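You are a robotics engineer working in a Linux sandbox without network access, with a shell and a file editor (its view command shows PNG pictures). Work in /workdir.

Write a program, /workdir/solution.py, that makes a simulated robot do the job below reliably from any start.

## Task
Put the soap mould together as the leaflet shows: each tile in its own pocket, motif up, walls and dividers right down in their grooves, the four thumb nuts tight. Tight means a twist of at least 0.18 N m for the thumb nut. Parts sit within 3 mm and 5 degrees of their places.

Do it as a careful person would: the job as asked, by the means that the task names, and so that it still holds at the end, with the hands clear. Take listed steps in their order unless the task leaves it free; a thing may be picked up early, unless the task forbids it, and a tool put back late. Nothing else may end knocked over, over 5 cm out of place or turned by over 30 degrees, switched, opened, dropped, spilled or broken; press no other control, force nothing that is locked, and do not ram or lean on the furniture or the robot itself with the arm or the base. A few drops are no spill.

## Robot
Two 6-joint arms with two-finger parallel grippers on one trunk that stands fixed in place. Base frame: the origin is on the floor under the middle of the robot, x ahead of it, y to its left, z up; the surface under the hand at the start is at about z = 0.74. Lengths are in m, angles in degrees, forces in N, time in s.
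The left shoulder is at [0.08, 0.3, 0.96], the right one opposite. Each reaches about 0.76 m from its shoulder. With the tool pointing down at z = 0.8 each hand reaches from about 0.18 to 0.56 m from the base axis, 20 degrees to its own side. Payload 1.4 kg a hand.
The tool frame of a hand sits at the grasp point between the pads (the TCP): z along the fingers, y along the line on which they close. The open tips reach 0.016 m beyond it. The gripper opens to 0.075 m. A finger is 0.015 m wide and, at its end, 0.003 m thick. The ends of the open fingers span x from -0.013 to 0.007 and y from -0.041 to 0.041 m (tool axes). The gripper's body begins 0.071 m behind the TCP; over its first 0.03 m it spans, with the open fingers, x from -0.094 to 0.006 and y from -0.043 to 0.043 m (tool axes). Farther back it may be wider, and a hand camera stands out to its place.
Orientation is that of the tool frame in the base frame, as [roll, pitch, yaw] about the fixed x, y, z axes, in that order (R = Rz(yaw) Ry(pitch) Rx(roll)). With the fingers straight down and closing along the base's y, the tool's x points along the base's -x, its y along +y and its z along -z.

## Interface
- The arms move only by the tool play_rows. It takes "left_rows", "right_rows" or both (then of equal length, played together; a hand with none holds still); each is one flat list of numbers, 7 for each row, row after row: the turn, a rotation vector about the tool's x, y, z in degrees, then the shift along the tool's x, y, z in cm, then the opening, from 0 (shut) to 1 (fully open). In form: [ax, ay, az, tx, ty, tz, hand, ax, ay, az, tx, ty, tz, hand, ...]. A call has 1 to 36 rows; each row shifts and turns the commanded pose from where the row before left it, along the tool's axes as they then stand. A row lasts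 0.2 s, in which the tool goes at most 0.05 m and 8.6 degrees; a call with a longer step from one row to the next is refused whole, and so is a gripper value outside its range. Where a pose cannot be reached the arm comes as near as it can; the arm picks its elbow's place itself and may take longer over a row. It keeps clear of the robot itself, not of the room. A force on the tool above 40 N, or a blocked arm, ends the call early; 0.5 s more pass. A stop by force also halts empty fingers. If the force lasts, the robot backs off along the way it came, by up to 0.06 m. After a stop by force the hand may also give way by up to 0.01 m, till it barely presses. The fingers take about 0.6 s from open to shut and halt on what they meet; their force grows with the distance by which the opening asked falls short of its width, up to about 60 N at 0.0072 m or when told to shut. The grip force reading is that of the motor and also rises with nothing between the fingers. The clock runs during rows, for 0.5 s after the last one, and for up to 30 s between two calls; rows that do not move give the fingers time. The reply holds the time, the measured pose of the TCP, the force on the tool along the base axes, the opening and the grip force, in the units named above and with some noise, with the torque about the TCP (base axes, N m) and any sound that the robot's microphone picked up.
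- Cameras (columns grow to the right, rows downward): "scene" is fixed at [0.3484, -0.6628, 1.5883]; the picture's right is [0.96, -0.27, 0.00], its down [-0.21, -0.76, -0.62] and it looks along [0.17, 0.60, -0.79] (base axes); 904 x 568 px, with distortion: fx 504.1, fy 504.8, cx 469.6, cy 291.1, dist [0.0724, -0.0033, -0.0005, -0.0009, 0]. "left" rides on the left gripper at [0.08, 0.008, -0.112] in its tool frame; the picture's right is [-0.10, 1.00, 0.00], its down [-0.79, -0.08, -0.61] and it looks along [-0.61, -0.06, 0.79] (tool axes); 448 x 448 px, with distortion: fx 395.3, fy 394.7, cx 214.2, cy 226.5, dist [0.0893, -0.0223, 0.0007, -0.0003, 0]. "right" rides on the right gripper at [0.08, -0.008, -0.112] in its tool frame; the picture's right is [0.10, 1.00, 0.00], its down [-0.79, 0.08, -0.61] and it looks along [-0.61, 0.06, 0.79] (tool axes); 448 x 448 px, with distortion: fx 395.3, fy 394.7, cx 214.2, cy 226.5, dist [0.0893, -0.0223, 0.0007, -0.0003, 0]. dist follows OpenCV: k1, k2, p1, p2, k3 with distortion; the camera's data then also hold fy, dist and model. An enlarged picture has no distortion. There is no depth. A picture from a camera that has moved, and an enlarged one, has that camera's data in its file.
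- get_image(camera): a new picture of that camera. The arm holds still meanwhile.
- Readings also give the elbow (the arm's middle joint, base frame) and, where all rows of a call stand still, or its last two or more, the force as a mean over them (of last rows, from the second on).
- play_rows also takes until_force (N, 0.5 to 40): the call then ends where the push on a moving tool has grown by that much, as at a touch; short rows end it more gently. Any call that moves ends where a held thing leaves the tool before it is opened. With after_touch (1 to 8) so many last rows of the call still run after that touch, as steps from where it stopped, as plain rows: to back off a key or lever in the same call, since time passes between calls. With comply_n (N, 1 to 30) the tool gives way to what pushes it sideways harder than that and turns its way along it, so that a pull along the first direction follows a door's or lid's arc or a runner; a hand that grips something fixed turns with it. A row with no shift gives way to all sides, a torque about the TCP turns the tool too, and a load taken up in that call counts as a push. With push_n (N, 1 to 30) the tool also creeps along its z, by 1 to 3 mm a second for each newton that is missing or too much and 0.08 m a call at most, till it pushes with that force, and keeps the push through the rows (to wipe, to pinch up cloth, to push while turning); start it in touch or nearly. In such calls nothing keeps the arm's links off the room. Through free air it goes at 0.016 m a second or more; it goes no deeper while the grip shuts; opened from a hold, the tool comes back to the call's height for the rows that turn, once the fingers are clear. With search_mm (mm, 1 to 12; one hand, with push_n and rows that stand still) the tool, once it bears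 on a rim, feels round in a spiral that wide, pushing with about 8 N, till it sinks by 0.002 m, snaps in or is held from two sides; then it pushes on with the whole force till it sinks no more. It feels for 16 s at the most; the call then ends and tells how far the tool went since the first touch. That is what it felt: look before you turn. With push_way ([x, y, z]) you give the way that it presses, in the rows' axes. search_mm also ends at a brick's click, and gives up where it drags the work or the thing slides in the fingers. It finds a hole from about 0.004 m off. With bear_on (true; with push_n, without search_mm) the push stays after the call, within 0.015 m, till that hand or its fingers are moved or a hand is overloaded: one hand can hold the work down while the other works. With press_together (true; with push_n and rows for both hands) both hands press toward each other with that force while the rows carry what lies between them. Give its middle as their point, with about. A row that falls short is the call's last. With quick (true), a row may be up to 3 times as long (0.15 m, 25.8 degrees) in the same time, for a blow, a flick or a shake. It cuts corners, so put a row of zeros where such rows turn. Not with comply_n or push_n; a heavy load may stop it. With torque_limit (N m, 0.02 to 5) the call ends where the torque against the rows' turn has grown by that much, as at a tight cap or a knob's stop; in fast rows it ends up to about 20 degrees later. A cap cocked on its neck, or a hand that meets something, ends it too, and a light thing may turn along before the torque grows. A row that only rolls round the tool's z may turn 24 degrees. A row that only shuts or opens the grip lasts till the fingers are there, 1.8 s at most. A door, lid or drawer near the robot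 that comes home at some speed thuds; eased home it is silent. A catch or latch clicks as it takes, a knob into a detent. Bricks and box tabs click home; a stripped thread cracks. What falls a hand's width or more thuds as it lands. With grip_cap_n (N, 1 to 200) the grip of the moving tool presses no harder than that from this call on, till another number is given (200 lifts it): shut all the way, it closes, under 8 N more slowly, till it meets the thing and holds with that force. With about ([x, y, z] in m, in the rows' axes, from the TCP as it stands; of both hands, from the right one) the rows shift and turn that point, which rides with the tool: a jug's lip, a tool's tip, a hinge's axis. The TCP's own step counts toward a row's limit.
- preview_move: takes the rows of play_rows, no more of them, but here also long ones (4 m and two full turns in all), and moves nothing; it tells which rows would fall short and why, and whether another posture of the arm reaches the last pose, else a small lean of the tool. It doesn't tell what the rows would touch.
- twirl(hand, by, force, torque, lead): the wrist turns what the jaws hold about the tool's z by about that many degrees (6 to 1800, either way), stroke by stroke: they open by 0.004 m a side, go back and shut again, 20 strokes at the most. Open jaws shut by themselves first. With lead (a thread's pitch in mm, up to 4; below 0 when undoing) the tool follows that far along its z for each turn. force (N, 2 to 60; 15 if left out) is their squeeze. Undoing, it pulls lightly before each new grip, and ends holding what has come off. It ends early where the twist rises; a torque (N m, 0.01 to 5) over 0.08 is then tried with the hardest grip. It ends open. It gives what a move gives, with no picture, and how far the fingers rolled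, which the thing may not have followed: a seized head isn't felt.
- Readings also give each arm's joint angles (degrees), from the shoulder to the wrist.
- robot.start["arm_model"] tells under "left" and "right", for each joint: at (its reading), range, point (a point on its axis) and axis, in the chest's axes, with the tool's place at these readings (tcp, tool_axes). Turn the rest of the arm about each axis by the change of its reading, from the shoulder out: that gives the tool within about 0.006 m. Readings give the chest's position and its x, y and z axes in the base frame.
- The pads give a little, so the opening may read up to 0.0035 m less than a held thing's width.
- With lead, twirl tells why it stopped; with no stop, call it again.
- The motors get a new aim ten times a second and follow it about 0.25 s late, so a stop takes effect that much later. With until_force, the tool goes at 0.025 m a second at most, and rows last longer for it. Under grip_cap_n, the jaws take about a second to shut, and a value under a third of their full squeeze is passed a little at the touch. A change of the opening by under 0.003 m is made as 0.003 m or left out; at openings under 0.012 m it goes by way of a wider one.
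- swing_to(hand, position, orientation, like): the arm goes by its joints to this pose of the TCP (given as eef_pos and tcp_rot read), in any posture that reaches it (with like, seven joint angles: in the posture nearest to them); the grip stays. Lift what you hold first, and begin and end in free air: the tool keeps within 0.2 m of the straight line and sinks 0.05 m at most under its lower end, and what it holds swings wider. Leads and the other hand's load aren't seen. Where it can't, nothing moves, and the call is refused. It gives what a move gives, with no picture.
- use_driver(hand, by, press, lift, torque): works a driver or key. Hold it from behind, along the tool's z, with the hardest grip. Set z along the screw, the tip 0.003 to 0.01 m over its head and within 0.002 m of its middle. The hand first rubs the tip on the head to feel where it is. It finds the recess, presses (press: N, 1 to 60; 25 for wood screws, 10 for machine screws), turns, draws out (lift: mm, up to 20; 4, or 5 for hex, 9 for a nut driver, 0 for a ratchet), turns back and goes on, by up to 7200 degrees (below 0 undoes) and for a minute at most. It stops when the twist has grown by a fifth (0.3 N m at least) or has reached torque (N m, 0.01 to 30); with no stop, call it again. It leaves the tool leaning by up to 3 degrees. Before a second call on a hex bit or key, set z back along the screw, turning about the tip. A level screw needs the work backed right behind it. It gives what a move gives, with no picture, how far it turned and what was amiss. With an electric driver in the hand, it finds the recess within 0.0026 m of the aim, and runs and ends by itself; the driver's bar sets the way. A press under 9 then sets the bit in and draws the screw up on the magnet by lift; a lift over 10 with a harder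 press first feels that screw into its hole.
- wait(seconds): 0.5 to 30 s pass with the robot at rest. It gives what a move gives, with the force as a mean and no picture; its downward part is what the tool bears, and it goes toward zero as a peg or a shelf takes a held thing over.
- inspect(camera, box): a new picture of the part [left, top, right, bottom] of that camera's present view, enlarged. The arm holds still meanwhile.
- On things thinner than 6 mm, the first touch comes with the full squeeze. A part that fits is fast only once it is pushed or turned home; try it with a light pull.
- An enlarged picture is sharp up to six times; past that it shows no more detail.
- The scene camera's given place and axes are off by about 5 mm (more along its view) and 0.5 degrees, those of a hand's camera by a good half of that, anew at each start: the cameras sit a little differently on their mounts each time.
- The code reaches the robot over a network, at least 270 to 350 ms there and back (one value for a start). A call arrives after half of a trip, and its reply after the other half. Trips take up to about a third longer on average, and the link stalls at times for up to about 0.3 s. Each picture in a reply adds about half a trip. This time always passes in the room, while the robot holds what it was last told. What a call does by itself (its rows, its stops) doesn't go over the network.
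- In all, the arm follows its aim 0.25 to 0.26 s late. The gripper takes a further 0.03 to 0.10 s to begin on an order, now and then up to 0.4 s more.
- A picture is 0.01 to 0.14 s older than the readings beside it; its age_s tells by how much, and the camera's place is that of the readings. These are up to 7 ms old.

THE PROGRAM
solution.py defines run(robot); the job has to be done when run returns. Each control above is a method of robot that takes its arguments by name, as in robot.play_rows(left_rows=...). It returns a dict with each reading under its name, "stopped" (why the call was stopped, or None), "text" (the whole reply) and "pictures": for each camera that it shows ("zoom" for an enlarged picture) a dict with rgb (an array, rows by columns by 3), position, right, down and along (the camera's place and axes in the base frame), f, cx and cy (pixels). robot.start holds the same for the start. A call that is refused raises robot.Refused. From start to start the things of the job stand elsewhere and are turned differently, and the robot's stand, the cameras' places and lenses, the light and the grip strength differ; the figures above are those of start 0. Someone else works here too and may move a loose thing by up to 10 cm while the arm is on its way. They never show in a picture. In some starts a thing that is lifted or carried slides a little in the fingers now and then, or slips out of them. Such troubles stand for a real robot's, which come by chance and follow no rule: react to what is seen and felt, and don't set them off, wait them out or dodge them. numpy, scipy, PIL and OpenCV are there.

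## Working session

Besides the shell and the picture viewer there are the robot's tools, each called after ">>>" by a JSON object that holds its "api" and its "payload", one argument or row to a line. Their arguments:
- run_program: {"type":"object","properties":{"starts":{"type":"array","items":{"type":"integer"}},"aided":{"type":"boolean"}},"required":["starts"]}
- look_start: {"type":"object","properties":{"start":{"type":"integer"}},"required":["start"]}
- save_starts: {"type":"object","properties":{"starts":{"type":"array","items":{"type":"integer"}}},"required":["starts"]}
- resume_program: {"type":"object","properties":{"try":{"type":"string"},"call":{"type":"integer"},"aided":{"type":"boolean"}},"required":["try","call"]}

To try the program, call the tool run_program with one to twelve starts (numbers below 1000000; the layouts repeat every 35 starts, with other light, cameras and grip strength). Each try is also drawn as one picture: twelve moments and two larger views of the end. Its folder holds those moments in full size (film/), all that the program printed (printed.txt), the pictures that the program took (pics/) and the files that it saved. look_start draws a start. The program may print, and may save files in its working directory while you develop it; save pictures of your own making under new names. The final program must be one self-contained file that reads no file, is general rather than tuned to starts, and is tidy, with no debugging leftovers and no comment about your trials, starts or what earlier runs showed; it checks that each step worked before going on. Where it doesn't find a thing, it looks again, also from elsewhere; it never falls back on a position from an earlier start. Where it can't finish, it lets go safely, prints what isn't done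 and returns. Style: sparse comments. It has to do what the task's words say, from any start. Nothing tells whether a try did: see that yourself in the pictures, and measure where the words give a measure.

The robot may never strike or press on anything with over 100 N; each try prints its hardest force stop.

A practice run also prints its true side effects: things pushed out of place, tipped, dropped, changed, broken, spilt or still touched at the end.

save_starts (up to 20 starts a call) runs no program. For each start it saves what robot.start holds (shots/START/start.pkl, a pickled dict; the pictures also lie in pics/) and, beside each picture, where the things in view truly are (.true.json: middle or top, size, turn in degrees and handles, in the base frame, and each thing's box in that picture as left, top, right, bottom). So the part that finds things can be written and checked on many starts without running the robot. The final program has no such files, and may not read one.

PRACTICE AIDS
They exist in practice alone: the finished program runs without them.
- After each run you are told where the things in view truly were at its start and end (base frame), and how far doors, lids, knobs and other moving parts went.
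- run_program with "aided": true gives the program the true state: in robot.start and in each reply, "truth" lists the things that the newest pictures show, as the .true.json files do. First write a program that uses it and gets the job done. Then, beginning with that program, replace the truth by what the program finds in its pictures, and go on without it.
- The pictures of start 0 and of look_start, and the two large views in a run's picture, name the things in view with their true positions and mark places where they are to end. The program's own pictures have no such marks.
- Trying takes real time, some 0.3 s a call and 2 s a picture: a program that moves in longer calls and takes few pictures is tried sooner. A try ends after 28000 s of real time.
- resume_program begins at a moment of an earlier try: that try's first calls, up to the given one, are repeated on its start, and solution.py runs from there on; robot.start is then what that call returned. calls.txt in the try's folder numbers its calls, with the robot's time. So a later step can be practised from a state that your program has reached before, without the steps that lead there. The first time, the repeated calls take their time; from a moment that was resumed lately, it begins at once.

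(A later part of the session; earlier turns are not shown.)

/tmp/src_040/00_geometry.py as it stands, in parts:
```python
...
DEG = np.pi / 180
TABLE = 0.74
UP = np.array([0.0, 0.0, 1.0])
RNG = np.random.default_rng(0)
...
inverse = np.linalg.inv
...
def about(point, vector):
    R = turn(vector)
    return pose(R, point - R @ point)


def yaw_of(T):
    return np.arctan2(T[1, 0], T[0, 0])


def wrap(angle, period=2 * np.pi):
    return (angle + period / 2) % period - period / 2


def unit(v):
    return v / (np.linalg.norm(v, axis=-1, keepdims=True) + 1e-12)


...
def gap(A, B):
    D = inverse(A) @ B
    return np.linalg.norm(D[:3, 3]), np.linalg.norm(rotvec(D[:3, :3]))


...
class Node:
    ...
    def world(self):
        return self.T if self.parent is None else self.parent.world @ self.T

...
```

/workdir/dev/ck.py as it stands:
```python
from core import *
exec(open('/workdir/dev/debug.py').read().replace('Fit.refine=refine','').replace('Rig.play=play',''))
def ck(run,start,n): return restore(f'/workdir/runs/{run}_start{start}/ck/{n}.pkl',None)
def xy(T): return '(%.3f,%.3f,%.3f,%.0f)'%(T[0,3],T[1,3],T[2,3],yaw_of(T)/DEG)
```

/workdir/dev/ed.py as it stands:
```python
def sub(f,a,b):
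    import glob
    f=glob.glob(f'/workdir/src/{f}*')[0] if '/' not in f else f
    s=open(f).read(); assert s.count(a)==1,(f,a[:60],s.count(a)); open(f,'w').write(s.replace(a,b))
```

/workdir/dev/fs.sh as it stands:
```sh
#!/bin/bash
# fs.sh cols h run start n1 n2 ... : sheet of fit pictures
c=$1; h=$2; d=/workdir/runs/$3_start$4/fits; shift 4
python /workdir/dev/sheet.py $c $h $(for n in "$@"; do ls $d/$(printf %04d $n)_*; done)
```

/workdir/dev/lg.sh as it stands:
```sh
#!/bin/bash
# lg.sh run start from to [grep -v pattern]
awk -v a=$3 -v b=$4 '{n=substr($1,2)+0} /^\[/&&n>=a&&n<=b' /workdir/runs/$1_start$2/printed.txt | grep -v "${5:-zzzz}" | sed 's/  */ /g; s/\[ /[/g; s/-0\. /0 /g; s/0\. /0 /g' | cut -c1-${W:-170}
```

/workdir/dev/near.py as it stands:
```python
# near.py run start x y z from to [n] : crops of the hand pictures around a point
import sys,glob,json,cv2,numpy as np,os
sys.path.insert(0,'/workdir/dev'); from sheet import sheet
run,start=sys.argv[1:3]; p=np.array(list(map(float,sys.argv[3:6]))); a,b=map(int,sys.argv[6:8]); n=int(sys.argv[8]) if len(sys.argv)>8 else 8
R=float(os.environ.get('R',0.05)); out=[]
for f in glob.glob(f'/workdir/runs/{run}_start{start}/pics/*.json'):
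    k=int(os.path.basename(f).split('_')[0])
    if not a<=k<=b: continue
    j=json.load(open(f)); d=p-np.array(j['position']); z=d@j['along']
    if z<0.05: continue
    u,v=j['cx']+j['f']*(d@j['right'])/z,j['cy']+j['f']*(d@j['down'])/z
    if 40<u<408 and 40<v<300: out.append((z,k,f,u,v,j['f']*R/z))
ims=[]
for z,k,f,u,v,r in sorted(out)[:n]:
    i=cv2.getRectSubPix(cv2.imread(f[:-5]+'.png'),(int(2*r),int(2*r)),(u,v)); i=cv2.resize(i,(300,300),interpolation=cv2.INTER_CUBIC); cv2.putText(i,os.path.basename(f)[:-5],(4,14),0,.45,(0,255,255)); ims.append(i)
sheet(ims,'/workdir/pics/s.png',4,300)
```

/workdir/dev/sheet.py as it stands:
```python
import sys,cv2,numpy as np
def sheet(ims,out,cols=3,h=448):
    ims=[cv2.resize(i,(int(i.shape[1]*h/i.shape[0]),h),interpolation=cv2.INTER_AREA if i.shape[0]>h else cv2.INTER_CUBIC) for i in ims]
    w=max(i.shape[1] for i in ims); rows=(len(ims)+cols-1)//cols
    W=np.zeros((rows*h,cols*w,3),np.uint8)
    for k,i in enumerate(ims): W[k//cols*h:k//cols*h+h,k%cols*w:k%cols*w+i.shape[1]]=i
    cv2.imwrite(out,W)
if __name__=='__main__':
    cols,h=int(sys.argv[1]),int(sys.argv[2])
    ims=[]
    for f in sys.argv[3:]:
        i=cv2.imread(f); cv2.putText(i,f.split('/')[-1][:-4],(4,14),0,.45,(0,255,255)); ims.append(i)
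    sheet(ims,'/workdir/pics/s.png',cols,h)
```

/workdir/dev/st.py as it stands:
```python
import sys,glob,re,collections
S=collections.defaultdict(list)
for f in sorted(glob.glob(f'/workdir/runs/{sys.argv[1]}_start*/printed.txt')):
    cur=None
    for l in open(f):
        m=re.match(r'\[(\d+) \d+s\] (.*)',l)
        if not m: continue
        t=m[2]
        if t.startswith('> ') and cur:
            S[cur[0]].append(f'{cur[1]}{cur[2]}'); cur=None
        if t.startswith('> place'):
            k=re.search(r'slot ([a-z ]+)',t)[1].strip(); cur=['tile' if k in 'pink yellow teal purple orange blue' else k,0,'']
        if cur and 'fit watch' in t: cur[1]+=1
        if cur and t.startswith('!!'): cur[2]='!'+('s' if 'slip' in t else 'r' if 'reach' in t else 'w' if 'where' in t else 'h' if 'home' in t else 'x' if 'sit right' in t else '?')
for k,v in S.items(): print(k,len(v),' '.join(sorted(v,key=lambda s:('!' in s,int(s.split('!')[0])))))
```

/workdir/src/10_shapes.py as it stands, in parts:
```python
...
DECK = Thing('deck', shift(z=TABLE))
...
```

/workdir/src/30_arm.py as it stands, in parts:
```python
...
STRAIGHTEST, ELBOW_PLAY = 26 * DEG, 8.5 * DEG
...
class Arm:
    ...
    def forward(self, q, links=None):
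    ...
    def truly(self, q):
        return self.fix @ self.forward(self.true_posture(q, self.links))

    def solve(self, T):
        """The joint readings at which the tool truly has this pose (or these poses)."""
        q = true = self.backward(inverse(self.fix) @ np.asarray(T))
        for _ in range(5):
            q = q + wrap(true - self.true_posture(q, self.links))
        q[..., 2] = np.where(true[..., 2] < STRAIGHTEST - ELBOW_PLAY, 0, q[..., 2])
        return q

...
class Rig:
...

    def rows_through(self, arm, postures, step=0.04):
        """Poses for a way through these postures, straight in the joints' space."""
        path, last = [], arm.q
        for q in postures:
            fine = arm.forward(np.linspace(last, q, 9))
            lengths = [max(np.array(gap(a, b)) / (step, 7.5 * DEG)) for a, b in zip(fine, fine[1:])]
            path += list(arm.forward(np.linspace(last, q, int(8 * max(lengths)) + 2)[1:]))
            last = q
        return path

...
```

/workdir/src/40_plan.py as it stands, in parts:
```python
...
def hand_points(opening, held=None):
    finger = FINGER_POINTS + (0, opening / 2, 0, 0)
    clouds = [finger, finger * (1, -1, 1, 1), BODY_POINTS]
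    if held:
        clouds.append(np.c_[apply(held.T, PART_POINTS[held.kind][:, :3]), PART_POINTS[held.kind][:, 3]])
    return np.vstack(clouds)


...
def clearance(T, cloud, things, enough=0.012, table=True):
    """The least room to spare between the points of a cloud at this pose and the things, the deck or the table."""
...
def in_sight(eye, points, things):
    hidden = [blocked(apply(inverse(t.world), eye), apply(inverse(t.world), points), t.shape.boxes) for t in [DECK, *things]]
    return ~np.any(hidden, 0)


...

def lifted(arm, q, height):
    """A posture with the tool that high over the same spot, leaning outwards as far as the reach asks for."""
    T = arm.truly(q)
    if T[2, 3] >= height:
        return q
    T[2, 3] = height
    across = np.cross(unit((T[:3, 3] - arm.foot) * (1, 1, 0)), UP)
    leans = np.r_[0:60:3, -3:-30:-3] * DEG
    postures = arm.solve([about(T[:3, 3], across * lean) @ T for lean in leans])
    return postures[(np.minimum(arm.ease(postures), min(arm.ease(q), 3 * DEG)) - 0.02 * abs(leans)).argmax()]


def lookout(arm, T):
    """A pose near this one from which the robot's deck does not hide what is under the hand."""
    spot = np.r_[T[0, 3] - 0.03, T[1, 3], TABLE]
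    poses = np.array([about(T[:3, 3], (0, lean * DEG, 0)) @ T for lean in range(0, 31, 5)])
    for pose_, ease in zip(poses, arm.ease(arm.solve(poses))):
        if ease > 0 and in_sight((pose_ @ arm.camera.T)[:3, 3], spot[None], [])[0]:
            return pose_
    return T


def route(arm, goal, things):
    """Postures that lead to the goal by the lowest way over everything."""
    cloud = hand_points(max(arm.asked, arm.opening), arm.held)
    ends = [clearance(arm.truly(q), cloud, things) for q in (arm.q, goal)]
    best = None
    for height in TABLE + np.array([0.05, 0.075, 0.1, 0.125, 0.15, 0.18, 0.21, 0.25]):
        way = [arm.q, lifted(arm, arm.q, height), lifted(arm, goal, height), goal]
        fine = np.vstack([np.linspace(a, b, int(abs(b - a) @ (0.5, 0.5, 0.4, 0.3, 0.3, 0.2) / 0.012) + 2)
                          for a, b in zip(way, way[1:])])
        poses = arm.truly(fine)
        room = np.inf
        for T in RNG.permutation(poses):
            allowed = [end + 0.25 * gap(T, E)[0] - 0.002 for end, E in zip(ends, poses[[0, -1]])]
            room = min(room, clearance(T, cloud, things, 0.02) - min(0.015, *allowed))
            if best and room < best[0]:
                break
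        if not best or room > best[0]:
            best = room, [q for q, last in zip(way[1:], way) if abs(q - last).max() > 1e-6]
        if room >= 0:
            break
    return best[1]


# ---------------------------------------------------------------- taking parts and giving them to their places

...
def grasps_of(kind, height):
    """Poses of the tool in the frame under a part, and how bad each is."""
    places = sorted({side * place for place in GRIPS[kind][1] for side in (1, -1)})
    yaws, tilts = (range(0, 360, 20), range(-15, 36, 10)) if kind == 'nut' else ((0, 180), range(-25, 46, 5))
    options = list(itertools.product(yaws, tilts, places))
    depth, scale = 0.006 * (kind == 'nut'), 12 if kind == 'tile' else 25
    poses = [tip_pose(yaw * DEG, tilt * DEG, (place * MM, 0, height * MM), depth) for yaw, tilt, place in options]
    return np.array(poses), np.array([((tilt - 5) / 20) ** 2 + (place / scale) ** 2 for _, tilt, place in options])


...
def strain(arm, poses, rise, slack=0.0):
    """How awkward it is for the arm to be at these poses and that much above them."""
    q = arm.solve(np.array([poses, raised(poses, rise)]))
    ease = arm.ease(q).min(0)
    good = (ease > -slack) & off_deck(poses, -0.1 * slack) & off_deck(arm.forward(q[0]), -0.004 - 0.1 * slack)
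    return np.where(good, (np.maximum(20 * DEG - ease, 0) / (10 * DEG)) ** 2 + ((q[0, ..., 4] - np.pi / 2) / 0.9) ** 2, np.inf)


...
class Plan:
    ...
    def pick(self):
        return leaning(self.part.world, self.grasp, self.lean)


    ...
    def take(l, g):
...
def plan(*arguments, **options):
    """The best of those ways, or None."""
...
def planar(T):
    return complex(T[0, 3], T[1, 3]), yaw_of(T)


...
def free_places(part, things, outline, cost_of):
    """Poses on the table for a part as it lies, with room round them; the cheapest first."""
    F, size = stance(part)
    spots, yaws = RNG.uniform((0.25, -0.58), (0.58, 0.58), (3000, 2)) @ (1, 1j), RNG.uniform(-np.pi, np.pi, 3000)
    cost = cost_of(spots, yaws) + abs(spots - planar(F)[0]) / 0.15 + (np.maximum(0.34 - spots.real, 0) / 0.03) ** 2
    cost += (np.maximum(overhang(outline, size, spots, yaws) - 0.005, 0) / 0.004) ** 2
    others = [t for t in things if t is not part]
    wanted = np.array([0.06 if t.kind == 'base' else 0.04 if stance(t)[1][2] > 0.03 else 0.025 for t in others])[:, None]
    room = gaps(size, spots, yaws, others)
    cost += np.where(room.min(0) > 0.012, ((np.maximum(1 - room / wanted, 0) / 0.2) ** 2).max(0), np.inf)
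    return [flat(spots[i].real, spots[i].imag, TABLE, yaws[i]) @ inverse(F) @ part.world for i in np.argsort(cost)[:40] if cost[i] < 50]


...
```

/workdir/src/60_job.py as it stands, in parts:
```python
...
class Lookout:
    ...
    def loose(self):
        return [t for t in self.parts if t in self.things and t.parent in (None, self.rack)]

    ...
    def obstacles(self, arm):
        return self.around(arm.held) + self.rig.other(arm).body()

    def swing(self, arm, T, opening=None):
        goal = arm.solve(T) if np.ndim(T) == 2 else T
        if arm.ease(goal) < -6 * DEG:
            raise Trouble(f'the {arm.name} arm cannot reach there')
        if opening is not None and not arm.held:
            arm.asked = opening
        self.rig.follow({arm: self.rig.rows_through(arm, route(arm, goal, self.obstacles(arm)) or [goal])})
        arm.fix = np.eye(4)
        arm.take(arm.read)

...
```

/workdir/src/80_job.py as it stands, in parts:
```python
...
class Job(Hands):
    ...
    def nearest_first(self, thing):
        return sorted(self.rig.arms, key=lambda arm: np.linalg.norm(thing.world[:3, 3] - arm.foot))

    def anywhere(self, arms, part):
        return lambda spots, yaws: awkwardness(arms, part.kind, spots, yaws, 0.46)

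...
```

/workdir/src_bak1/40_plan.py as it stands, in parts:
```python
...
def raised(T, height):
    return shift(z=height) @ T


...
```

View /workdir/pics/s.png

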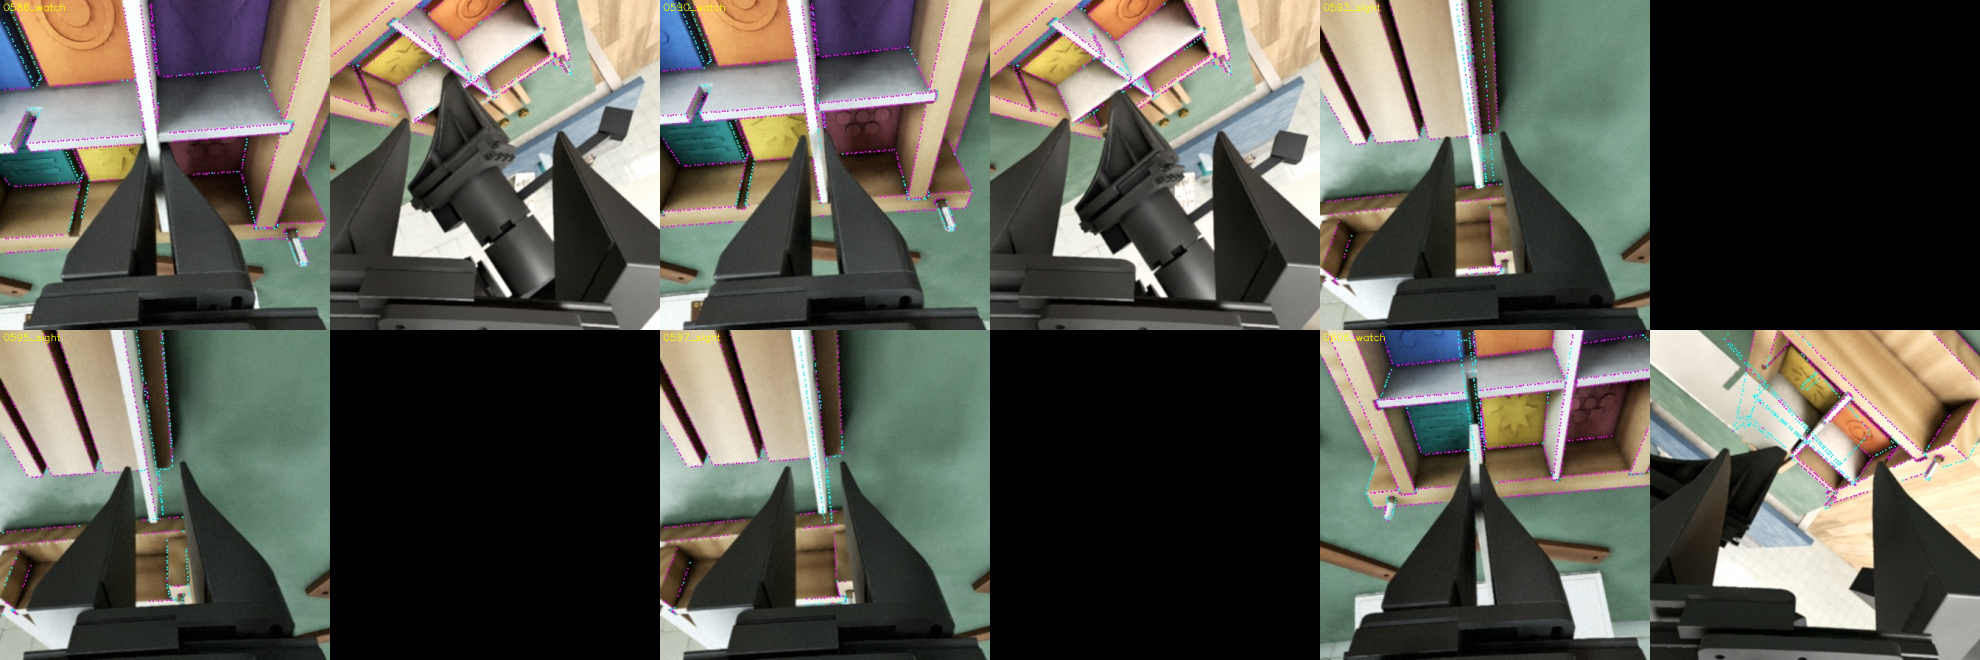

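```bash
cd /workdir && bash dev/fs.sh 2 448 040 73 2216 2225 2255 2198; W=150 bash dev/lg.sh 040 73 2100 2198 "TEXT\|fit \|play left" | tail -12
```

```text
[2103 5285s] > lose cross divider(0.533,0.183,0.740,-91)
[2103 5302s] found cross divider(0.492,0.183,0.740,-91) cross divider(0.532,0.185,0.740,-91) LOST ['rack', 'long divider']
[2103 5302s] > return_rack
[2103 5302s] > search
[2165 5410s] found long divider(0.445,0.184,0.740,-91) LOST ['rack']
[2165 5410s] > return_rack
[2165 5410s] > pick left long divider(0.445,0.184,0.740,-91) cost 1.3 lean 0 tilt 20 at -5 open 23
[2175 5420s] > place left slot long divider (0.000,0.000,0.020,0)
[2198 5474s] > return_rack
[2198 5474s] > pick left cross divider(0.491,0.179,0.740,-91) cost 1.3 lean 0 tilt 20 at -23 open 23
```

View /workdir/pics/s.png

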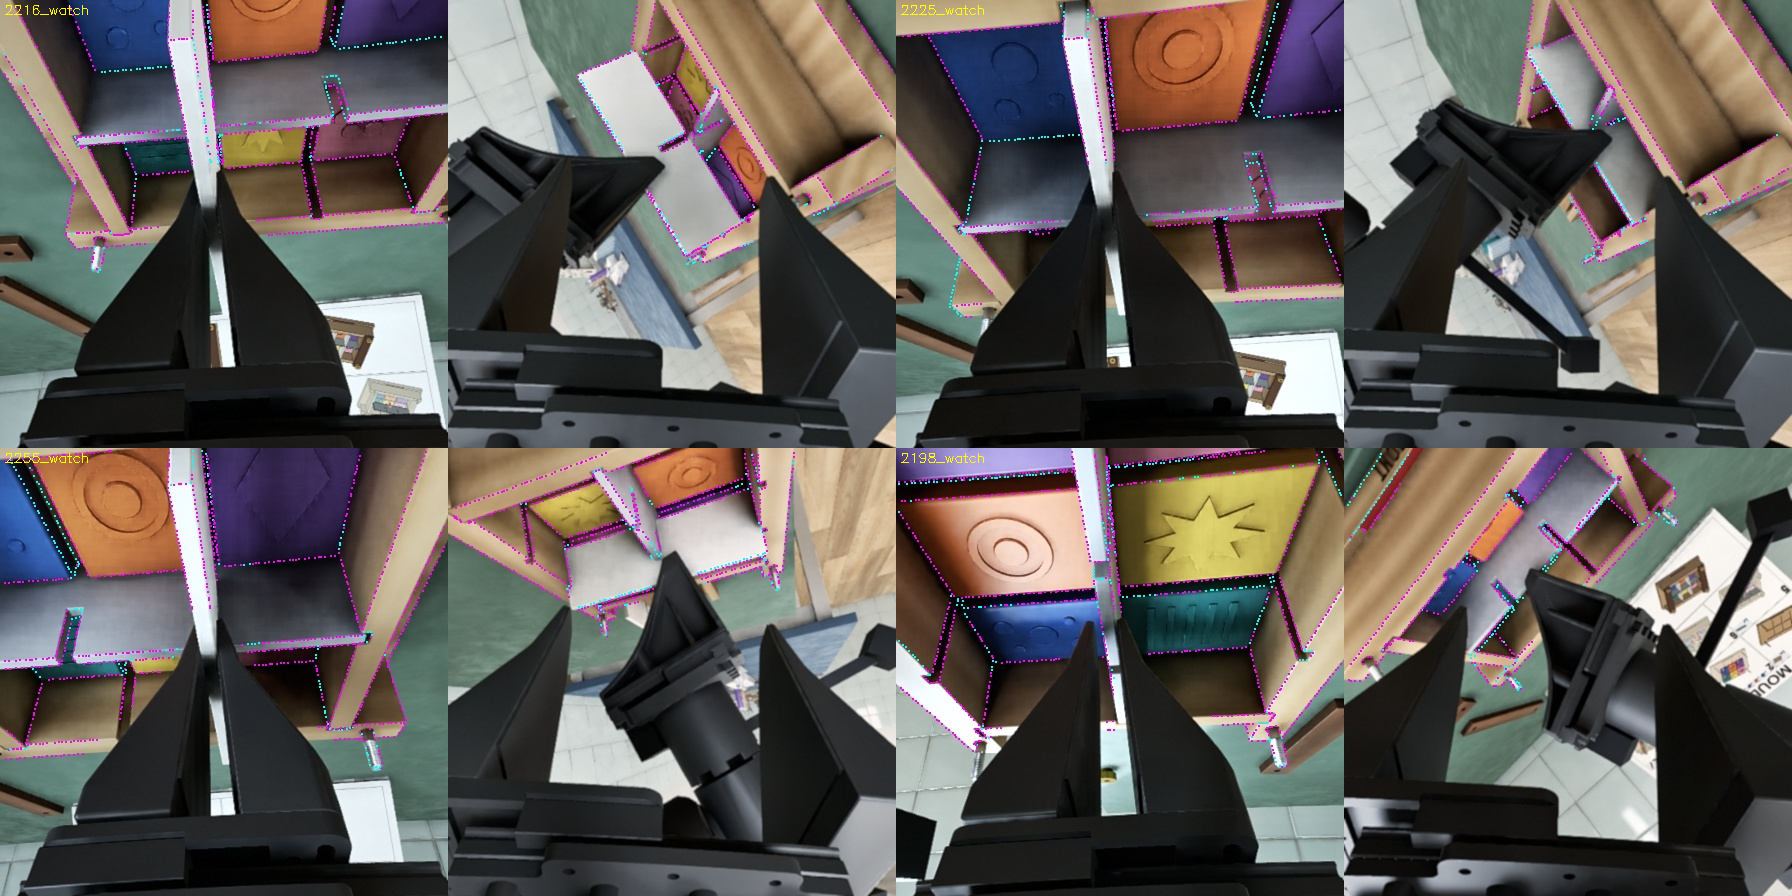

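```bash
cd /workdir && for s in 90 99 70 73 76 96; do grep -B${B:-40} "!! in .*\(cannot reach\|does not get down\)" runs/040_start$s/printed.txt | grep "> pick\|!! in .*\(reach\|down\)\|> tighten" | grep -B1 "!!" | head -6 | cut -c1-130 | sed "s/^/$s /"; done; W=140 bash dev/lg.sh 040 99 150 330 "TEXT\|fit " | grep -B7 "cannot reach" | head -20
```

```text
90 [117 227s] > pick right yellow(0.352,-0.395,0.740,-122) cost 2.0 lean 0 tilt 15 at 3 open 68
90 [143 267s] !! in place the right arm cannot reach there
90 [211 385s] > pick right pink(0.474,-0.303,0.740,106) cost 2.9 lean 0 tilt 25 at 6 open 68
90 [256 472s] !! in place the right arm cannot reach there
99 [185 344s] > pick right pink(0.506,-0.425,0.740,-101) cost 2.8 lean 0 tilt 20 at 13 open 68
99 [213 388s] !! in place the right arm cannot reach there
70 [590 1163s] > tighten slot nut
70 [595 1170s] !! in tighten the left arm cannot reach there
70 [605 1183s] > tighten slot nut
70 [608 1187s] !! in tighten the left arm cannot reach there
70 [618 1200s] > tighten slot nut
70 [622 1203s] !! in tighten the left arm cannot reach there
73 [213 376s] > pick right orange(0.510,-0.523,0.740,172) cost 1.7 lean 0 tilt 10 at 2 open 68
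73 [221 386s] !! in pick the hand does not get down to the orange
76 [473 851s] > pick right end wall(0.398,0.145,0.740,35) cost 1.2 lean 0 tilt 25 at -6 open 30
76 [482 860s] !! in pick the hand does not get down to the end wall
96 [403 724s] > pick left long divider(0.600,0.293,0.746,-88) cost 5.8 lean 4 tilt 0 at 13 open 24
96 [408 731s] !! in pick the left arm cannot reach there
96 [414 739s] > pick left long divider(0.600,0.293,0.746,-87) cost 10.6 lean 4 tilt 35 at 37 open 24
96 [418 743s] !! in pick the left arm cannot reach there
96 [424 751s] > pick left long divider(0.600,0.293,0.746,-88) cost 9.0 lean 4 tilt 5 at 43 open 24
96 [426 755s] !! in pick the left arm cannot reach there
[150 294s] play right 32 pos [459.57 -42.07 777.07] off [0.13 -0.31 -4.63] [0.1 0 0.2] F [-4.5, -1.8, 5.3] w 49.0
[156 302s] > pick right orange(0.511,-0.536,0.740,-54) cost 1.9 lean 0 tilt 15 at -3 open 68
[168 316s] > place right slot orange (0.000,-0.038,0.015,90)
[185 344s] > pick right pink(0.506,-0.425,0.740,-101) cost 2.8 lean 0 tilt 20 at 13 open 68
[197 360s] > place right slot pink (-0.057,0.038,0.015,-90)
[213 388s] !! in place the right arm cannot reach there
```

```bash
cd /workdir && W=170 bash dev/lg.sh 040 99 197 230 "TEXT" | head -16;  W=170 bash dev/lg.sh 040 90 126 145 "TEXT" | tail -9; W=170 bash dev/lg.sh 040 73 213 221 "TEXT" | tail -6;  bash dev/fs.sh 2 400 040 99 $(ls runs/040_start99/fits | awk -F_ '$1>=200 && $1<=213 {print $1+0}' | tail -4)
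```

```text
[197 360s] > place right slot pink (-0.057,0.038,0.015,-90)
[201 371s] fit watch 0.71/885 pink 0.63/189 [1.2 0 -4.2 0.1 9.6 0.1]|base 0.75/518 [-0.6 -0.5 0 0 0 0.2] [1.2 1. 1.5 -0.3 -0.3 0.1] [-1.1 -0.4 0.8 -0.1 -0.1 0.1]
[204 375s] fit watch 0.68/980 pink 0.51/188 [-0.2 0.1 0.3 0 0.7 0 ]|base 0.74/609 [-1.5 1.8 0 0 0 0 ] [1.8 -1.4 0.1 0.1 -0.1 0 ] [-0.9 1.1 -1. -0.1 -0.1 -0.2]
[204 375s] misfit [2.2 2.3 13.4 0.8 1. -0.6] xy 2.6 z 12.4..14.4
[207 379s] fit watch 0.71/957 pink 0.53/188 [-1.1 0.1 0.4 0 2.2 0 ]|base 0.77/591 [0.3 -0.1 0 0 0 0 ] [0 0 0.1 -0.1 0 0 ] [-0.1 -0.1 -0.2 0 0 0 ]
[207 379s] misfit [-1.4 0.3 10.3 -0.4 2.2 0.1] xy 1.5 z 8.8..11.8
[210 383s] fit watch 0.68/838 pink 0.56/181 [1.1 0.2 1.9 -0.1 1.4 -0.1]|base 0.73/495 [2.3 2.4 0 0 0 -0.7] [3. 1.9 1.6 0 0.4 -0.4] [-2.7 -0.4 0.2 -0.2 0.1 0.2]
[210 383s] misfit [8.8 -3.9 7.3 0.2 0.7 1.1] xy 9.3 z 6.8..7.8
[213 388s] fit watch 0.69/848 pink 0.63/159 [0.3 0.3 0.7 -0.1 0.4 0.1]|base 0.71/525 [1.1 0.8 0 0 0 0 ] [1.8 1.3 1.2 -0.2 0.2 -0.2] [-1.6 0.1 0.7 0 0.1 0.1]
[213 388s] misfit [2.1 -3.6 7. -0.7 1. 0.2] xy 3.8 z 6.1..7.9
[213 388s] !! in place the right arm cannot reach there
[213 388s] > recover
[215 395s] > search
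[222 413s] found LOST []
[222 413s] > put_down right (0.404,-0.489,0.740,-168)
[224 417s] fit watch 0.83/124 pink 0.83/124 [-3.7 -0.7 0.9 0.1 -8.3 -0.1]
[134 254s] misfit [-1.2 -2.4 14.3 0.4 1.8 -0.2] xy 2.5 z 13.0..15.6
[137 258s] fit watch 0.71/1148 yellow 0.70/195 [-0.6 0 0.5 0.1 1.4 0 ]|base 0.71/953 [-0.5 0.5 0 0 0 0.1] [0.9 -0.6 1.3 0 0.1 0 ] [-0.2 0.5 -0.3 0 0 -0.1]
[137 258s] misfit [0.4 1.9 8.9 0.2 1.2 -0.2] xy 2.0 z 8.1..9.7
[140 262s] fit watch 0.73/1142 yellow 0.79/191 [-0.7 0 0.9 0 2.1 0 ]|base 0.72/950 [-0.7 0.2 0 0 0 0.1] [0.3 -0.8 0.1 0 0.1 0 ] [0 0.4 -0.5 0 -0.1 -0.1]
[140 262s] misfit [1.2 1.3 9.5 0 2. -0.1] xy 1.3 z 8.3..10.8
[143 267s] fit watch 0.71/1129 yellow 0.68/185 [-0.5 0 1.7 0.1 3.5 0.1]|base 0.71/943 [-1.6 1.2 0 0 0 0.2] [0.7 -2. -0.5 0 0 0.2] [0.1 1.1 -1.3 0 -0.2 -0.1]
[143 267s] misfit [1.2 5.2 9.6 0.2 3.5 -0.5] xy 5.5 z 7.4..11.8
[143 267s] !! in place the right arm cannot reach there
[143 267s] > recover
[213 376s] fit watch 0.84/1176 base 0.83/975 [0 0.1 0 0 0 0 ] [0.1 0 1.9 0 0 0 ] [0 0 -0.1 0 -0.1 0.1]
[213 376s] misfit [0.1 -0.4 0.1 -0.2 0.2 0.3] xy 0.6 z -0.1..0.3
[213 376s] > pick right orange(0.510,-0.523,0.740,172) cost 1.7 lean 0 tilt 10 at 2 open 68
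[216 383s] fit sight 0.80/222 pink 0.74/61 [1.1 -0.7 0 0 0 -0.2]|bar 0.77/45 [1. 0.1 0 0 0 0.5]|orange 0.85/115 [0.7 -1.2 0 0 0 0.1] [-0.1 0 1. -0.1 0.2 0 ]
[221 386s] !! in pick the hand does not get down to the orange
[221 386s] > recover
```

View /workdir/pics/s.png

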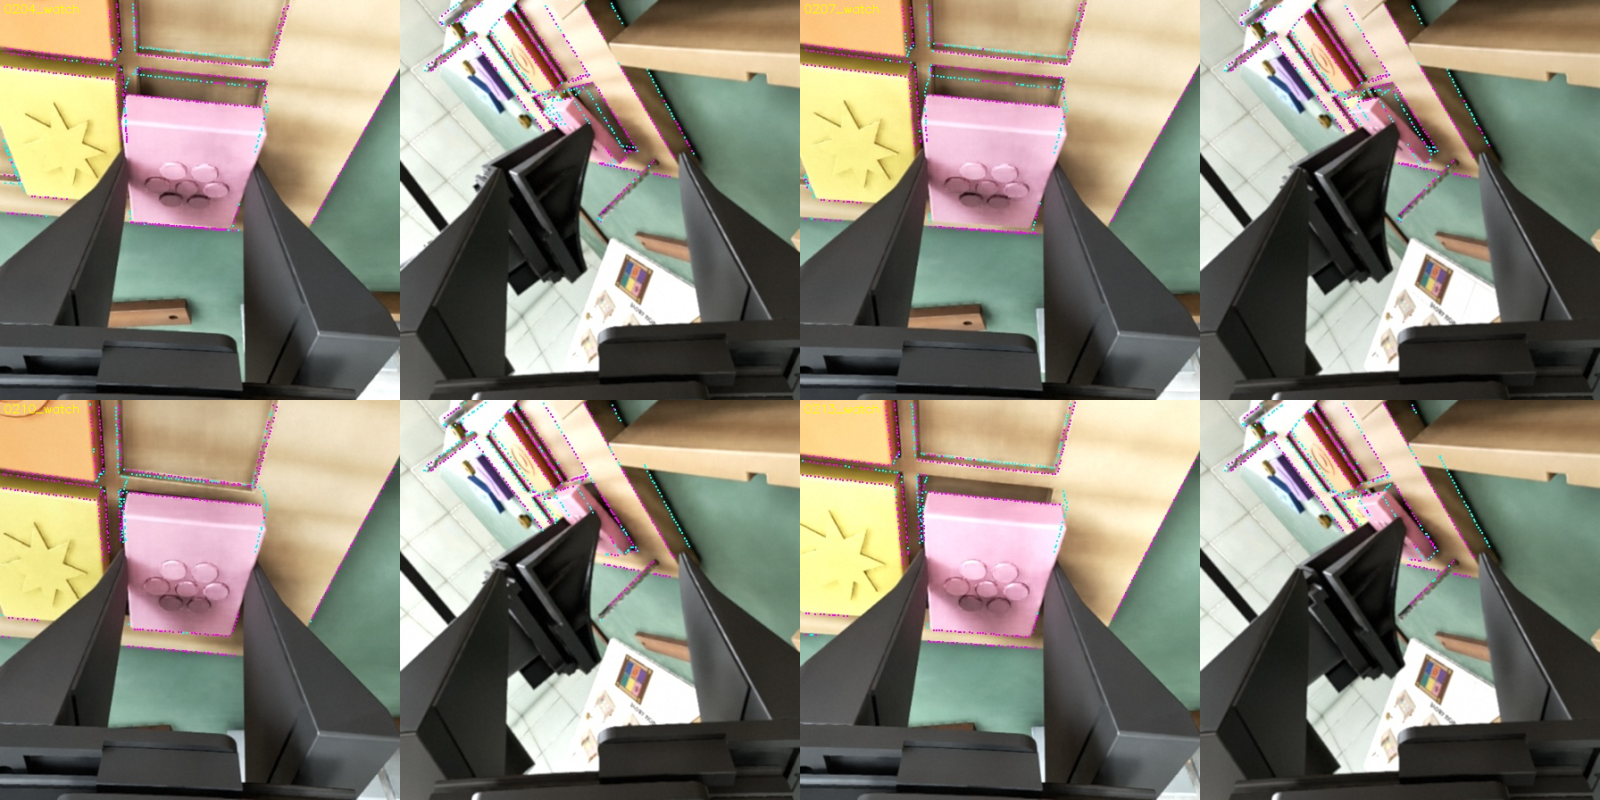

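```bash
cd /workdir && W=120 bash dev/lg.sh 040 90 450 520 "TEXT\|fit " | head -34; grep -n "!! in place the end" runs/040_start83/printed.txt | head -2
```

```text
[450 815s] > pick left end wall(0.469,0.361,0.740,92) cost 1.3 lean 0 tilt 20 at -20 open 30
[460 827s] > place left slot end wall (0.089,0.000,0.020,90)
[477 869s] STOPPED play_rows stopped in row 8 (left hand): the force on the tool changed by as much as was asked; the co
[480 887s] play left 16 pos [429.03 -63.47 828.06] off [3.3 3.13 -8.83] [1.1 -0.3 -0.3] F [-0.3, 2.1, 9.0] w 11.4
[495 955s] play left 16 pos [427.89 -63.96 842.09] off [3.04 -0.53 -2.46] [-0.4 -1.2 0.7] F [-4.3, 3.1, 9.3] w 11.4
[498 972s] play left 16 pos [426.4 -64.68 838.31] off [3.26 -1.72 -3.5 ] [-2.2 -1. 0.7] F [2.2, 0.0, 7.4] w 11.4
[507 1001s] play left 16 pos [413.79 -61.98 839.15] off [0.03 0.52 0.08] [-0.7 -0.6 0.1] F [-2.2, 2.9, 8.9] w 11.4
[516 1034s] play left 16 pos [417.89 -63.8 842.13] off [0.73 -1.51 -0.29] [-0.5 -0.1 -0.2] F [-1.8, 0.5, 9.6] w 11.4
[518 1037s] !! in place the end wall does not go home
[518 1037s] > recover
233:[456 861s] !! in place the end wall is not where it should be
239:[459 869s] !! in place the end wall is not where it should be
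```

```bash
cd /workdir && W=150 bash dev/lg.sh 040 90 460 500 "TEXT" | cut -c1-150 | head -16; bash dev/fs.sh 2 400 040 90 470 473 476 479
```

```text
[460 827s] > place left slot end wall (0.089,0.000,0.020,90)
[464 838s] fit watch 0.68/1218 end wall 0.52/244 [-2.9 0.1 1.6 0.2 0.4 0.1]|base 0.77/293 [4.5 3.8 0 0 0 0.1] [4.5 2.6 1.4 0 0 0.1] [-1.5 -2.5 -1.6 0.
[467 842s] fit watch 0.67/1215 end wall 0.55/245 [-0.4 0.5 0.3 0.5 0.1 0 ]|base 0.61/317 [0.3 1.1 0 0 0 -0.1] [1.6 0.5 1.1 -0.1 -0.1 0 ] [-0.4 -0.7 -0
[467 842s] misfit [-3.3 2.1 53.4 1.1 0.4 0.1] xy 3.3 z 52.8..54.0
[470 847s] fit watch 0.71/1298 end wall 0.59/251 [0.8 0.1 0 0.2 0.2 0 ]|base 0.76/351 [0.1 -0.4 0 0 0 0.1] [-0.2 0.3 -0.4 0.1 -0.1 0.1] [0 -0.1 -0.4 0
[470 847s] misfit [0.9 0.6 56.6 0.1 0.2 -0.1] xy 1.0 z 56.3..56.9
[473 853s] fit watch 0.71/1206 end wall 0.60/245 [4. -0.1 -1.8 0.1 -2.1 0.1]|base 0.75/301 [-0.2 -0.5 0 0 0 0 ] [-0.8 -0.4 -0.5 0.1 -0.1 -0.1] [-0.1 0
[473 853s] misfit [6.6 -1.5 47.9 -0.5 -2.5 0.1] xy 6.7 z 44.4..51.3
[476 862s] fit watch 0.71/1165 end wall 0.65/244 [2.1 0 -0.7 0.2 -0.2 0 ]|base 0.80/292 [0.8 0.2 0 0 0 -0.1] [0.4 0.9 0.3 0 0.1 0 ] [0.3 -0.5 -0.4 0 0
[476 862s] misfit [0.3 2.3 44.6 0.6 0.1 0.1] xy 2.4 z 44.4..44.8
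[477 869s] STOPPED play_rows stopped in row 8 (left hand): the force on the tool changed by as much as was asked; the commanded pose now lies on the r
[479 872s] fit watch 0.66/1137 end wall 0.45/227 [-1.1 0.1 0.9 0.3 8. -0.2]|base 0.73/302 [0 -0.9 0 0 0 0 ] [-1.8 0 -1. 0.1 0.1 -0.1] [0.9 0.8 0 0 -0.
[479 873s] fit watch 0.68/1146 end wall 0.56/228 [-6.8 0.1 -1.2 0.1 11.8 -0.1]|base 0.74/311 [0.1 -1. 0 0 0 0 ] [-1.3 -0.1 -1.1 0.1 0 -0.1] [0.6 0.7 0
[479 873s] misfit [-2.3 1.1 30.9 -0.1 11.5 -0.2] xy 3.9 z 15.2..46.7
[480 887s] play left 16 pos [429.03 -63.47 828.06] off [3.3 3.13 -8.83] [1.1 -0.3 -0.3] F [-0.3, 2.1, 9.0] w 11.4
[482 891s] fit watch 0.44/1219 end wall 0.28/219 [-2.2 0.2 1.5 -0.1 -1.7 0 ]|base 0.62/297 [-1.7 0.1 0 0 0 0.1] [-1.1 -1.5 -2.3 0 0.2 0.1] [-0.5 0.2 1
```

View /workdir/pics/s.png

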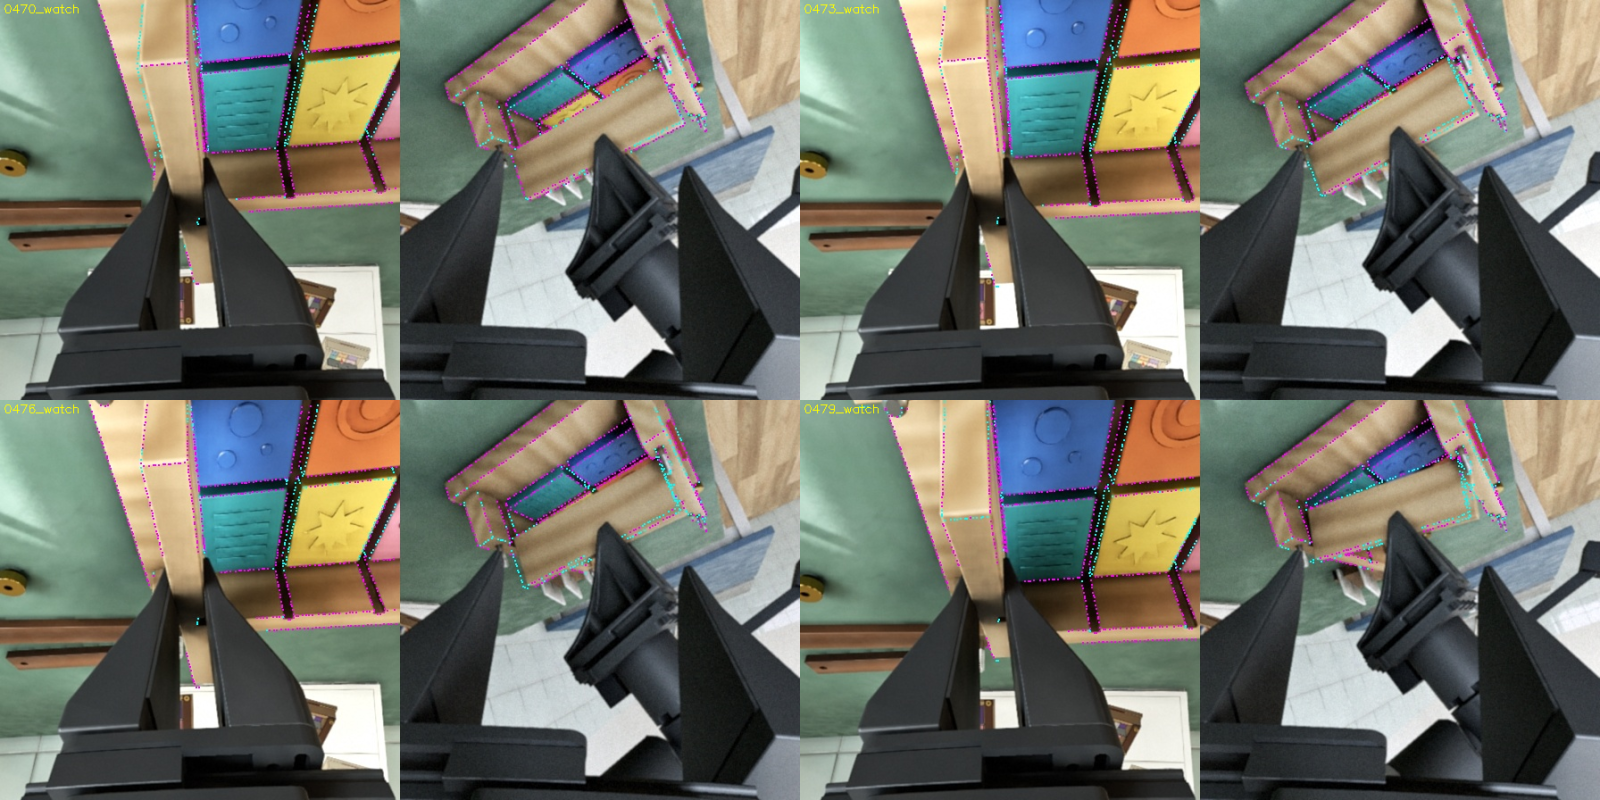

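```bash
cd /workdir && cat dev/ed.py && cat > /tmp/e1.py <<'E'
from ed import sub
sub('40','''def lifted(arm, q, height):
    """A posture with the tool that high over the same spot, leaning outwards as far as the reach asks for."""
    T = arm.truly(q)
    if T[2, 3] >= height:
        return q
    T[2, 3] = height
''','''def lifted(arm, q, ahead, height):
    """A posture with the tool at least that far ahead and that high, leaning outwards as far as the reach asks for."""
    T = arm.truly(q)
    if T[0, 3] >= ahead and T[2, 3] >= height:
        return q
    T[::2, 3] = np.maximum(T[::2, 3], (ahead, height))
''')
sub('40','''    spot = np.r_[T[0, 3] - 0.03, T[1, 3], TABLE]
    poses = np.array([about(T[:3, 3], (0, lean * DEG, 0)) @ T for lean in range(0, 31, 5)])
    for pose_, ease in zip(poses, arm.ease(arm.solve(poses))):
        if ease > 0 and in_sight((pose_ @ arm.camera.T)[:3, 3], spot[None], [])[0]:
            return pose_
    return T
''','''    spot, out = np.r_[T[0, 3] - 0.03, T[1, 3], TABLE], unit((T[:3, 3] - arm.foot) * (1, 1, 0))
    leans = [np.array([0, a, 0]) for a in range(0, 31, 5)] + [np.cross(out, UP) * a for a in (2, 4, 7, 10)]
    poses = np.array([about(T[:3, 3], lean * DEG) @ T for lean in sorted(leans, key=np.linalg.norm)])
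    for pose_, ease in zip(poses, arm.ease(arm.solve(poses))):
        if ease > 0 and in_sight((pose_ @ arm.camera.T)[:3, 3], spot[None], [])[0]:
            return pose_
    return T
''')
sub('40','''"""A pose near this one from which the robot's deck does not hide what is under the hand."""''','''"""A pose near this one that the arm reaches, and from which the robot's deck does not hide what is under the hand."""''')
s=open('/workdir/src/40_plan.py').read()
a=s.index('def route('); b=s.index('# ---------------------------------------------------------------- taking parts')
s=s[:a]+'''def route(arm, goal, things):
    """Postures that lead to the goal by a low way over everything, if need be with a detour away from the deck."""
    cloud, ends = hand_points(max(arm.asked, arm.opening), arm.held), arm.truly(np.array([arm.q, goal]))
    rooms, best = [clearance(T, cloud, things) for T in ends], (np.inf, None)
    detours = (0, 0.29, 0.34) if arm.held and ends[:, 0, 3].min() < 0.33 else (0,)
    for height, ahead in itertools.product((0.05, 0.065, 0.08, 0.1, 0.125, 0.15, 0.18, 0.21, 0.25), detours):
        cost = least = height + 0.02 * ahead
        if least < best[0]:
            stations = (arm.q, 0), (arm.q, ahead), (goal, ahead), (goal, 0)
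            way = [arm.q] + [lifted(arm, q, x, TABLE + height) for q, x in stations] + [goal]
            fine = [np.linspace(a, b, int(abs(b - a) @ (0.5, 0.5, 0.4, 0.3, 0.3, 0.2) / 0.012) + 2) for a, b in zip(way, way[1:])]
            for T in RNG.permutation(arm.truly(np.vstack(fine))):
                wanted = min(0.015, *(room + 0.25 * gap(T, end)[0] - 0.002 for room, end in zip(rooms, ends)))
                cost = max(cost, least + (20 if arm.held else 80) * (wanted - clearance(T, cloud, things, 0.015)))
                if cost > best[0]:
                    break
            else:
                best = cost, [q for q, last in zip(way[1:], way) if abs(q - last).max() > 1e-6]
    return best[1]


'''+s[b:]
open('/workdir/src/40_plan.py','w').write(s)
sub('40','''    return np.where(good, (np.maximum(20 * DEG - ease, 0) / (10 * DEG)) ** 2 + ((q[0, ..., 4] - np.pi / 2) / 0.9) ** 2, np.inf)''',
'''    stretch = np.maximum(STRAIGHTEST + 14 * DEG - q[..., 2].min(0), 0) / (4.5 * DEG)
    return np.where(good, (np.maximum(20 * DEG - ease, 0) / (10 * DEG)) ** 2 + stretch ** 2 + ((q[0, ..., 4] - np.pi / 2) / 0.9) ** 2, np.inf)''')
sub('40',"12 if kind == 'tile' else 25","8 if kind == 'tile' else 25")
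sub('40','''    cost = cost_of(spots, yaws) + abs(spots - planar(F)[0]) / 0.15 + (np.maximum(0.34 - spots.real, 0) / 0.03) ** 2
''','''    cost = cost_of(spots, yaws) + abs(spots - planar(F)[0]) / 0.15 + (np.maximum(0.34 - spots.real, 0) / 0.03) ** 2
    cost += 0.4 * wrap(yaws - yaw_of(F)) ** 2
''')
sub('60','''route(arm, goal, self.obstacles(arm)) or [goal])})''','''route(arm, goal, self.obstacles(arm)) or [goal], 0.028 if arm.held else 0.04)})''')
sub('30',"def rows_through(self, arm, postures, step=0.04):","def rows_through(self, arm, postures, step):")
sub('30',"(step, 7.5 * DEG))","(step, step * 7.5 * DEG / 0.04))")
E
PYTHONPATH=dev python /tmp/e1.py && cat > dev/q7.py <<'E'
from ck import *
for run,start,n in (('040',78,122),('040',76,155),('040',78,337),('040',78,103),('040',76,138)):
    import glob
    ns=sorted(int(os.path.basename(f)[:-4]) for f in glob.glob(f'/workdir/runs/{run}_start{start}/ck/*.pkl'))
    m=max(k for k in ns if k<=n); j=ck(run,start,m); arm=j.rig.right
    print(start,m,arm.held and arm.held.name)
    if not arm.held:
        part=min([t for t in j.loose() if t.kind=='nut'],key=lambda t:t.world[0,3]) 
        w=plan(arm,part,j.things); arm.q=arm.solve(raised(w.pick(),0.03)); arm.take(arm.forward(arm.q)); part.parent=arm.tool; part.T=inverse(w.grasp); arm.held=part; arm.asked=0; arm.opening=.023
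    part=arm.held
    for g in free_places(part,j.things,j.outline,j.anywhere([arm],part))[:3]:
        t0=time.time(); r=route(arm,arm.solve(raised(g@inverse(part.T),.02)),j.obstacles(arm))
        print('  ',xy(arm.tool.T),'->',[xy(arm.truly(q)) for q in r],'%.1fs'%(time.time()-t0))
E
python dev/build.py && cd dev && python q7.py
```

```text
def sub(f,a,b):
    import glob
    f=glob.glob(f'/workdir/src/{f}*')[0] if '/' not in f else f
    s=open(f).read(); assert s.count(a)==1,(f,a[:60],s.count(a)); open(f,'w').write(s.replace(a,b))
78 93 None
   (0.232,-0.088,0.789,-160) -> ['(0.232,-0.088,0.840,-160)', '(0.351,-0.250,0.840,-172)', '(0.351,-0.250,0.779,-172)'] 0.4s
   (0.232,-0.088,0.789,-160) -> ['(0.232,-0.088,0.840,-160)', '(0.372,-0.256,0.840,-134)', '(0.372,-0.256,0.779,-134)'] 0.5s
   (0.232,-0.088,0.789,-160) -> ['(0.232,-0.088,0.865,-160)', '(0.371,-0.262,0.865,169)', '(0.371,-0.262,0.779,169)'] 0.6s
76 66 NoneTraceback (most recent call last):
  File "/workdir/dev/q7.py", line 9, in <module>
    w=plan(arm,part,j.things); arm.q=arm.solve(raised(w.pick(),0.03)); arm.take(arm.forward(arm.q)); part.parent=arm.tool; part.T=inverse(w.grasp); arm.held=part; arm.asked=0; arm.opening=.023
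                                                      ^^^^^^
AttributeError: 'NoneType' object has no attribute 'pick'
```

```bash
cd /workdir && cat > dev/q7.py <<'E'
from ck import *
for run,start,n in (('040',78,93),('040',73,100),('040',83,100),('040',70,400)):
    import glob
    ns=sorted(int(os.path.basename(f)[:-4]) for f in glob.glob(f'/workdir/runs/{run}_start{start}/ck/*.pkl'))
    m=max([k for k in ns if k<=n] or ns[:1]); j=ck(run,start,m)
    for part in [t for t in j.loose() if t.kind=='nut' and t.world[0,3]<0.3]:
        arm=j.nearest_first(part)[0]; w=plan(arm,part,j.things)
        if not w: continue
        g=free_places(part,j.things,j.outline,j.anywhere([arm],part))[0]; keep=part.T
        arm.q=arm.solve(raised(w.pick(),0.03)); arm.take(arm.forward(arm.q)); part.parent=arm.tool; part.T=inverse(w.grasp); arm.held=part; arm.asked=0; arm.opening=.023
        goal=arm.solve(raised(g@inverse(part.T),.02)); r=route(arm,goal,j.obstacles(arm))
        print(start,xy(arm.tool.T),'->',[xy(arm.truly(q)) for q in r])
        if max(arm.truly(q)[2,3] for q in r)>0.81:
            cloud=hand_points(.023,part); way=[arm.q,lifted(arm,arm.q,0.29,.79),lifted(arm,goal,0.29,.79)]
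            P=arm.truly(np.vstack([np.linspace(a,b,5) for a,b in zip(way,way[1:])]))
            print('     ',[min((round(clearance(T,cloud,[t],.02)*1e3),t.name) for t in [DECK]+j.obstacles(arm)) for T in P])
        part.parent=None; part.T=keep; arm.held=None
E
cd dev && python q7.py
```

```text
78 (0.276,-0.089,0.789,-120) -> ['(0.276,-0.089,0.840,-120)', '(0.347,-0.251,0.840,-132)', '(0.347,-0.251,0.779,-132)']
      [(20, 'bar'), (20, 'bar'), (20, 'bar'), (20, 'bar'), (20, 'bar'), (20, 'bar'), (15, 'base'), (-2, 'base'), (-2, 'base'), (15, 'base')]
78 (0.233,-0.194,0.789,-160) -> ['(0.233,-0.194,0.840,-160)', '(0.384,-0.268,0.840,-166)', '(0.384,-0.268,0.779,-166)']
      [(20, 'bar'), (7, 'base'), (-3, 'base'), (-6, 'base'), (-4, 'base'), (-4, 'base'), (-5, 'base'), (7, 'base'), (20, 'bar'), (20, 'bar')]
78 (0.232,-0.088,0.789,-160) -> ['(0.232,-0.088,0.840,-160)', '(0.347,-0.248,0.840,-178)', '(0.347,-0.248,0.779,-178)']
      [(20, 'bar'), (18, 'nut'), (15, 'nut'), (16, 'nut'), (16, 'nut'), (16, 'nut'), (-2, 'base'), (0, 'base'), (5, 'base'), (20, 'bar')]
```

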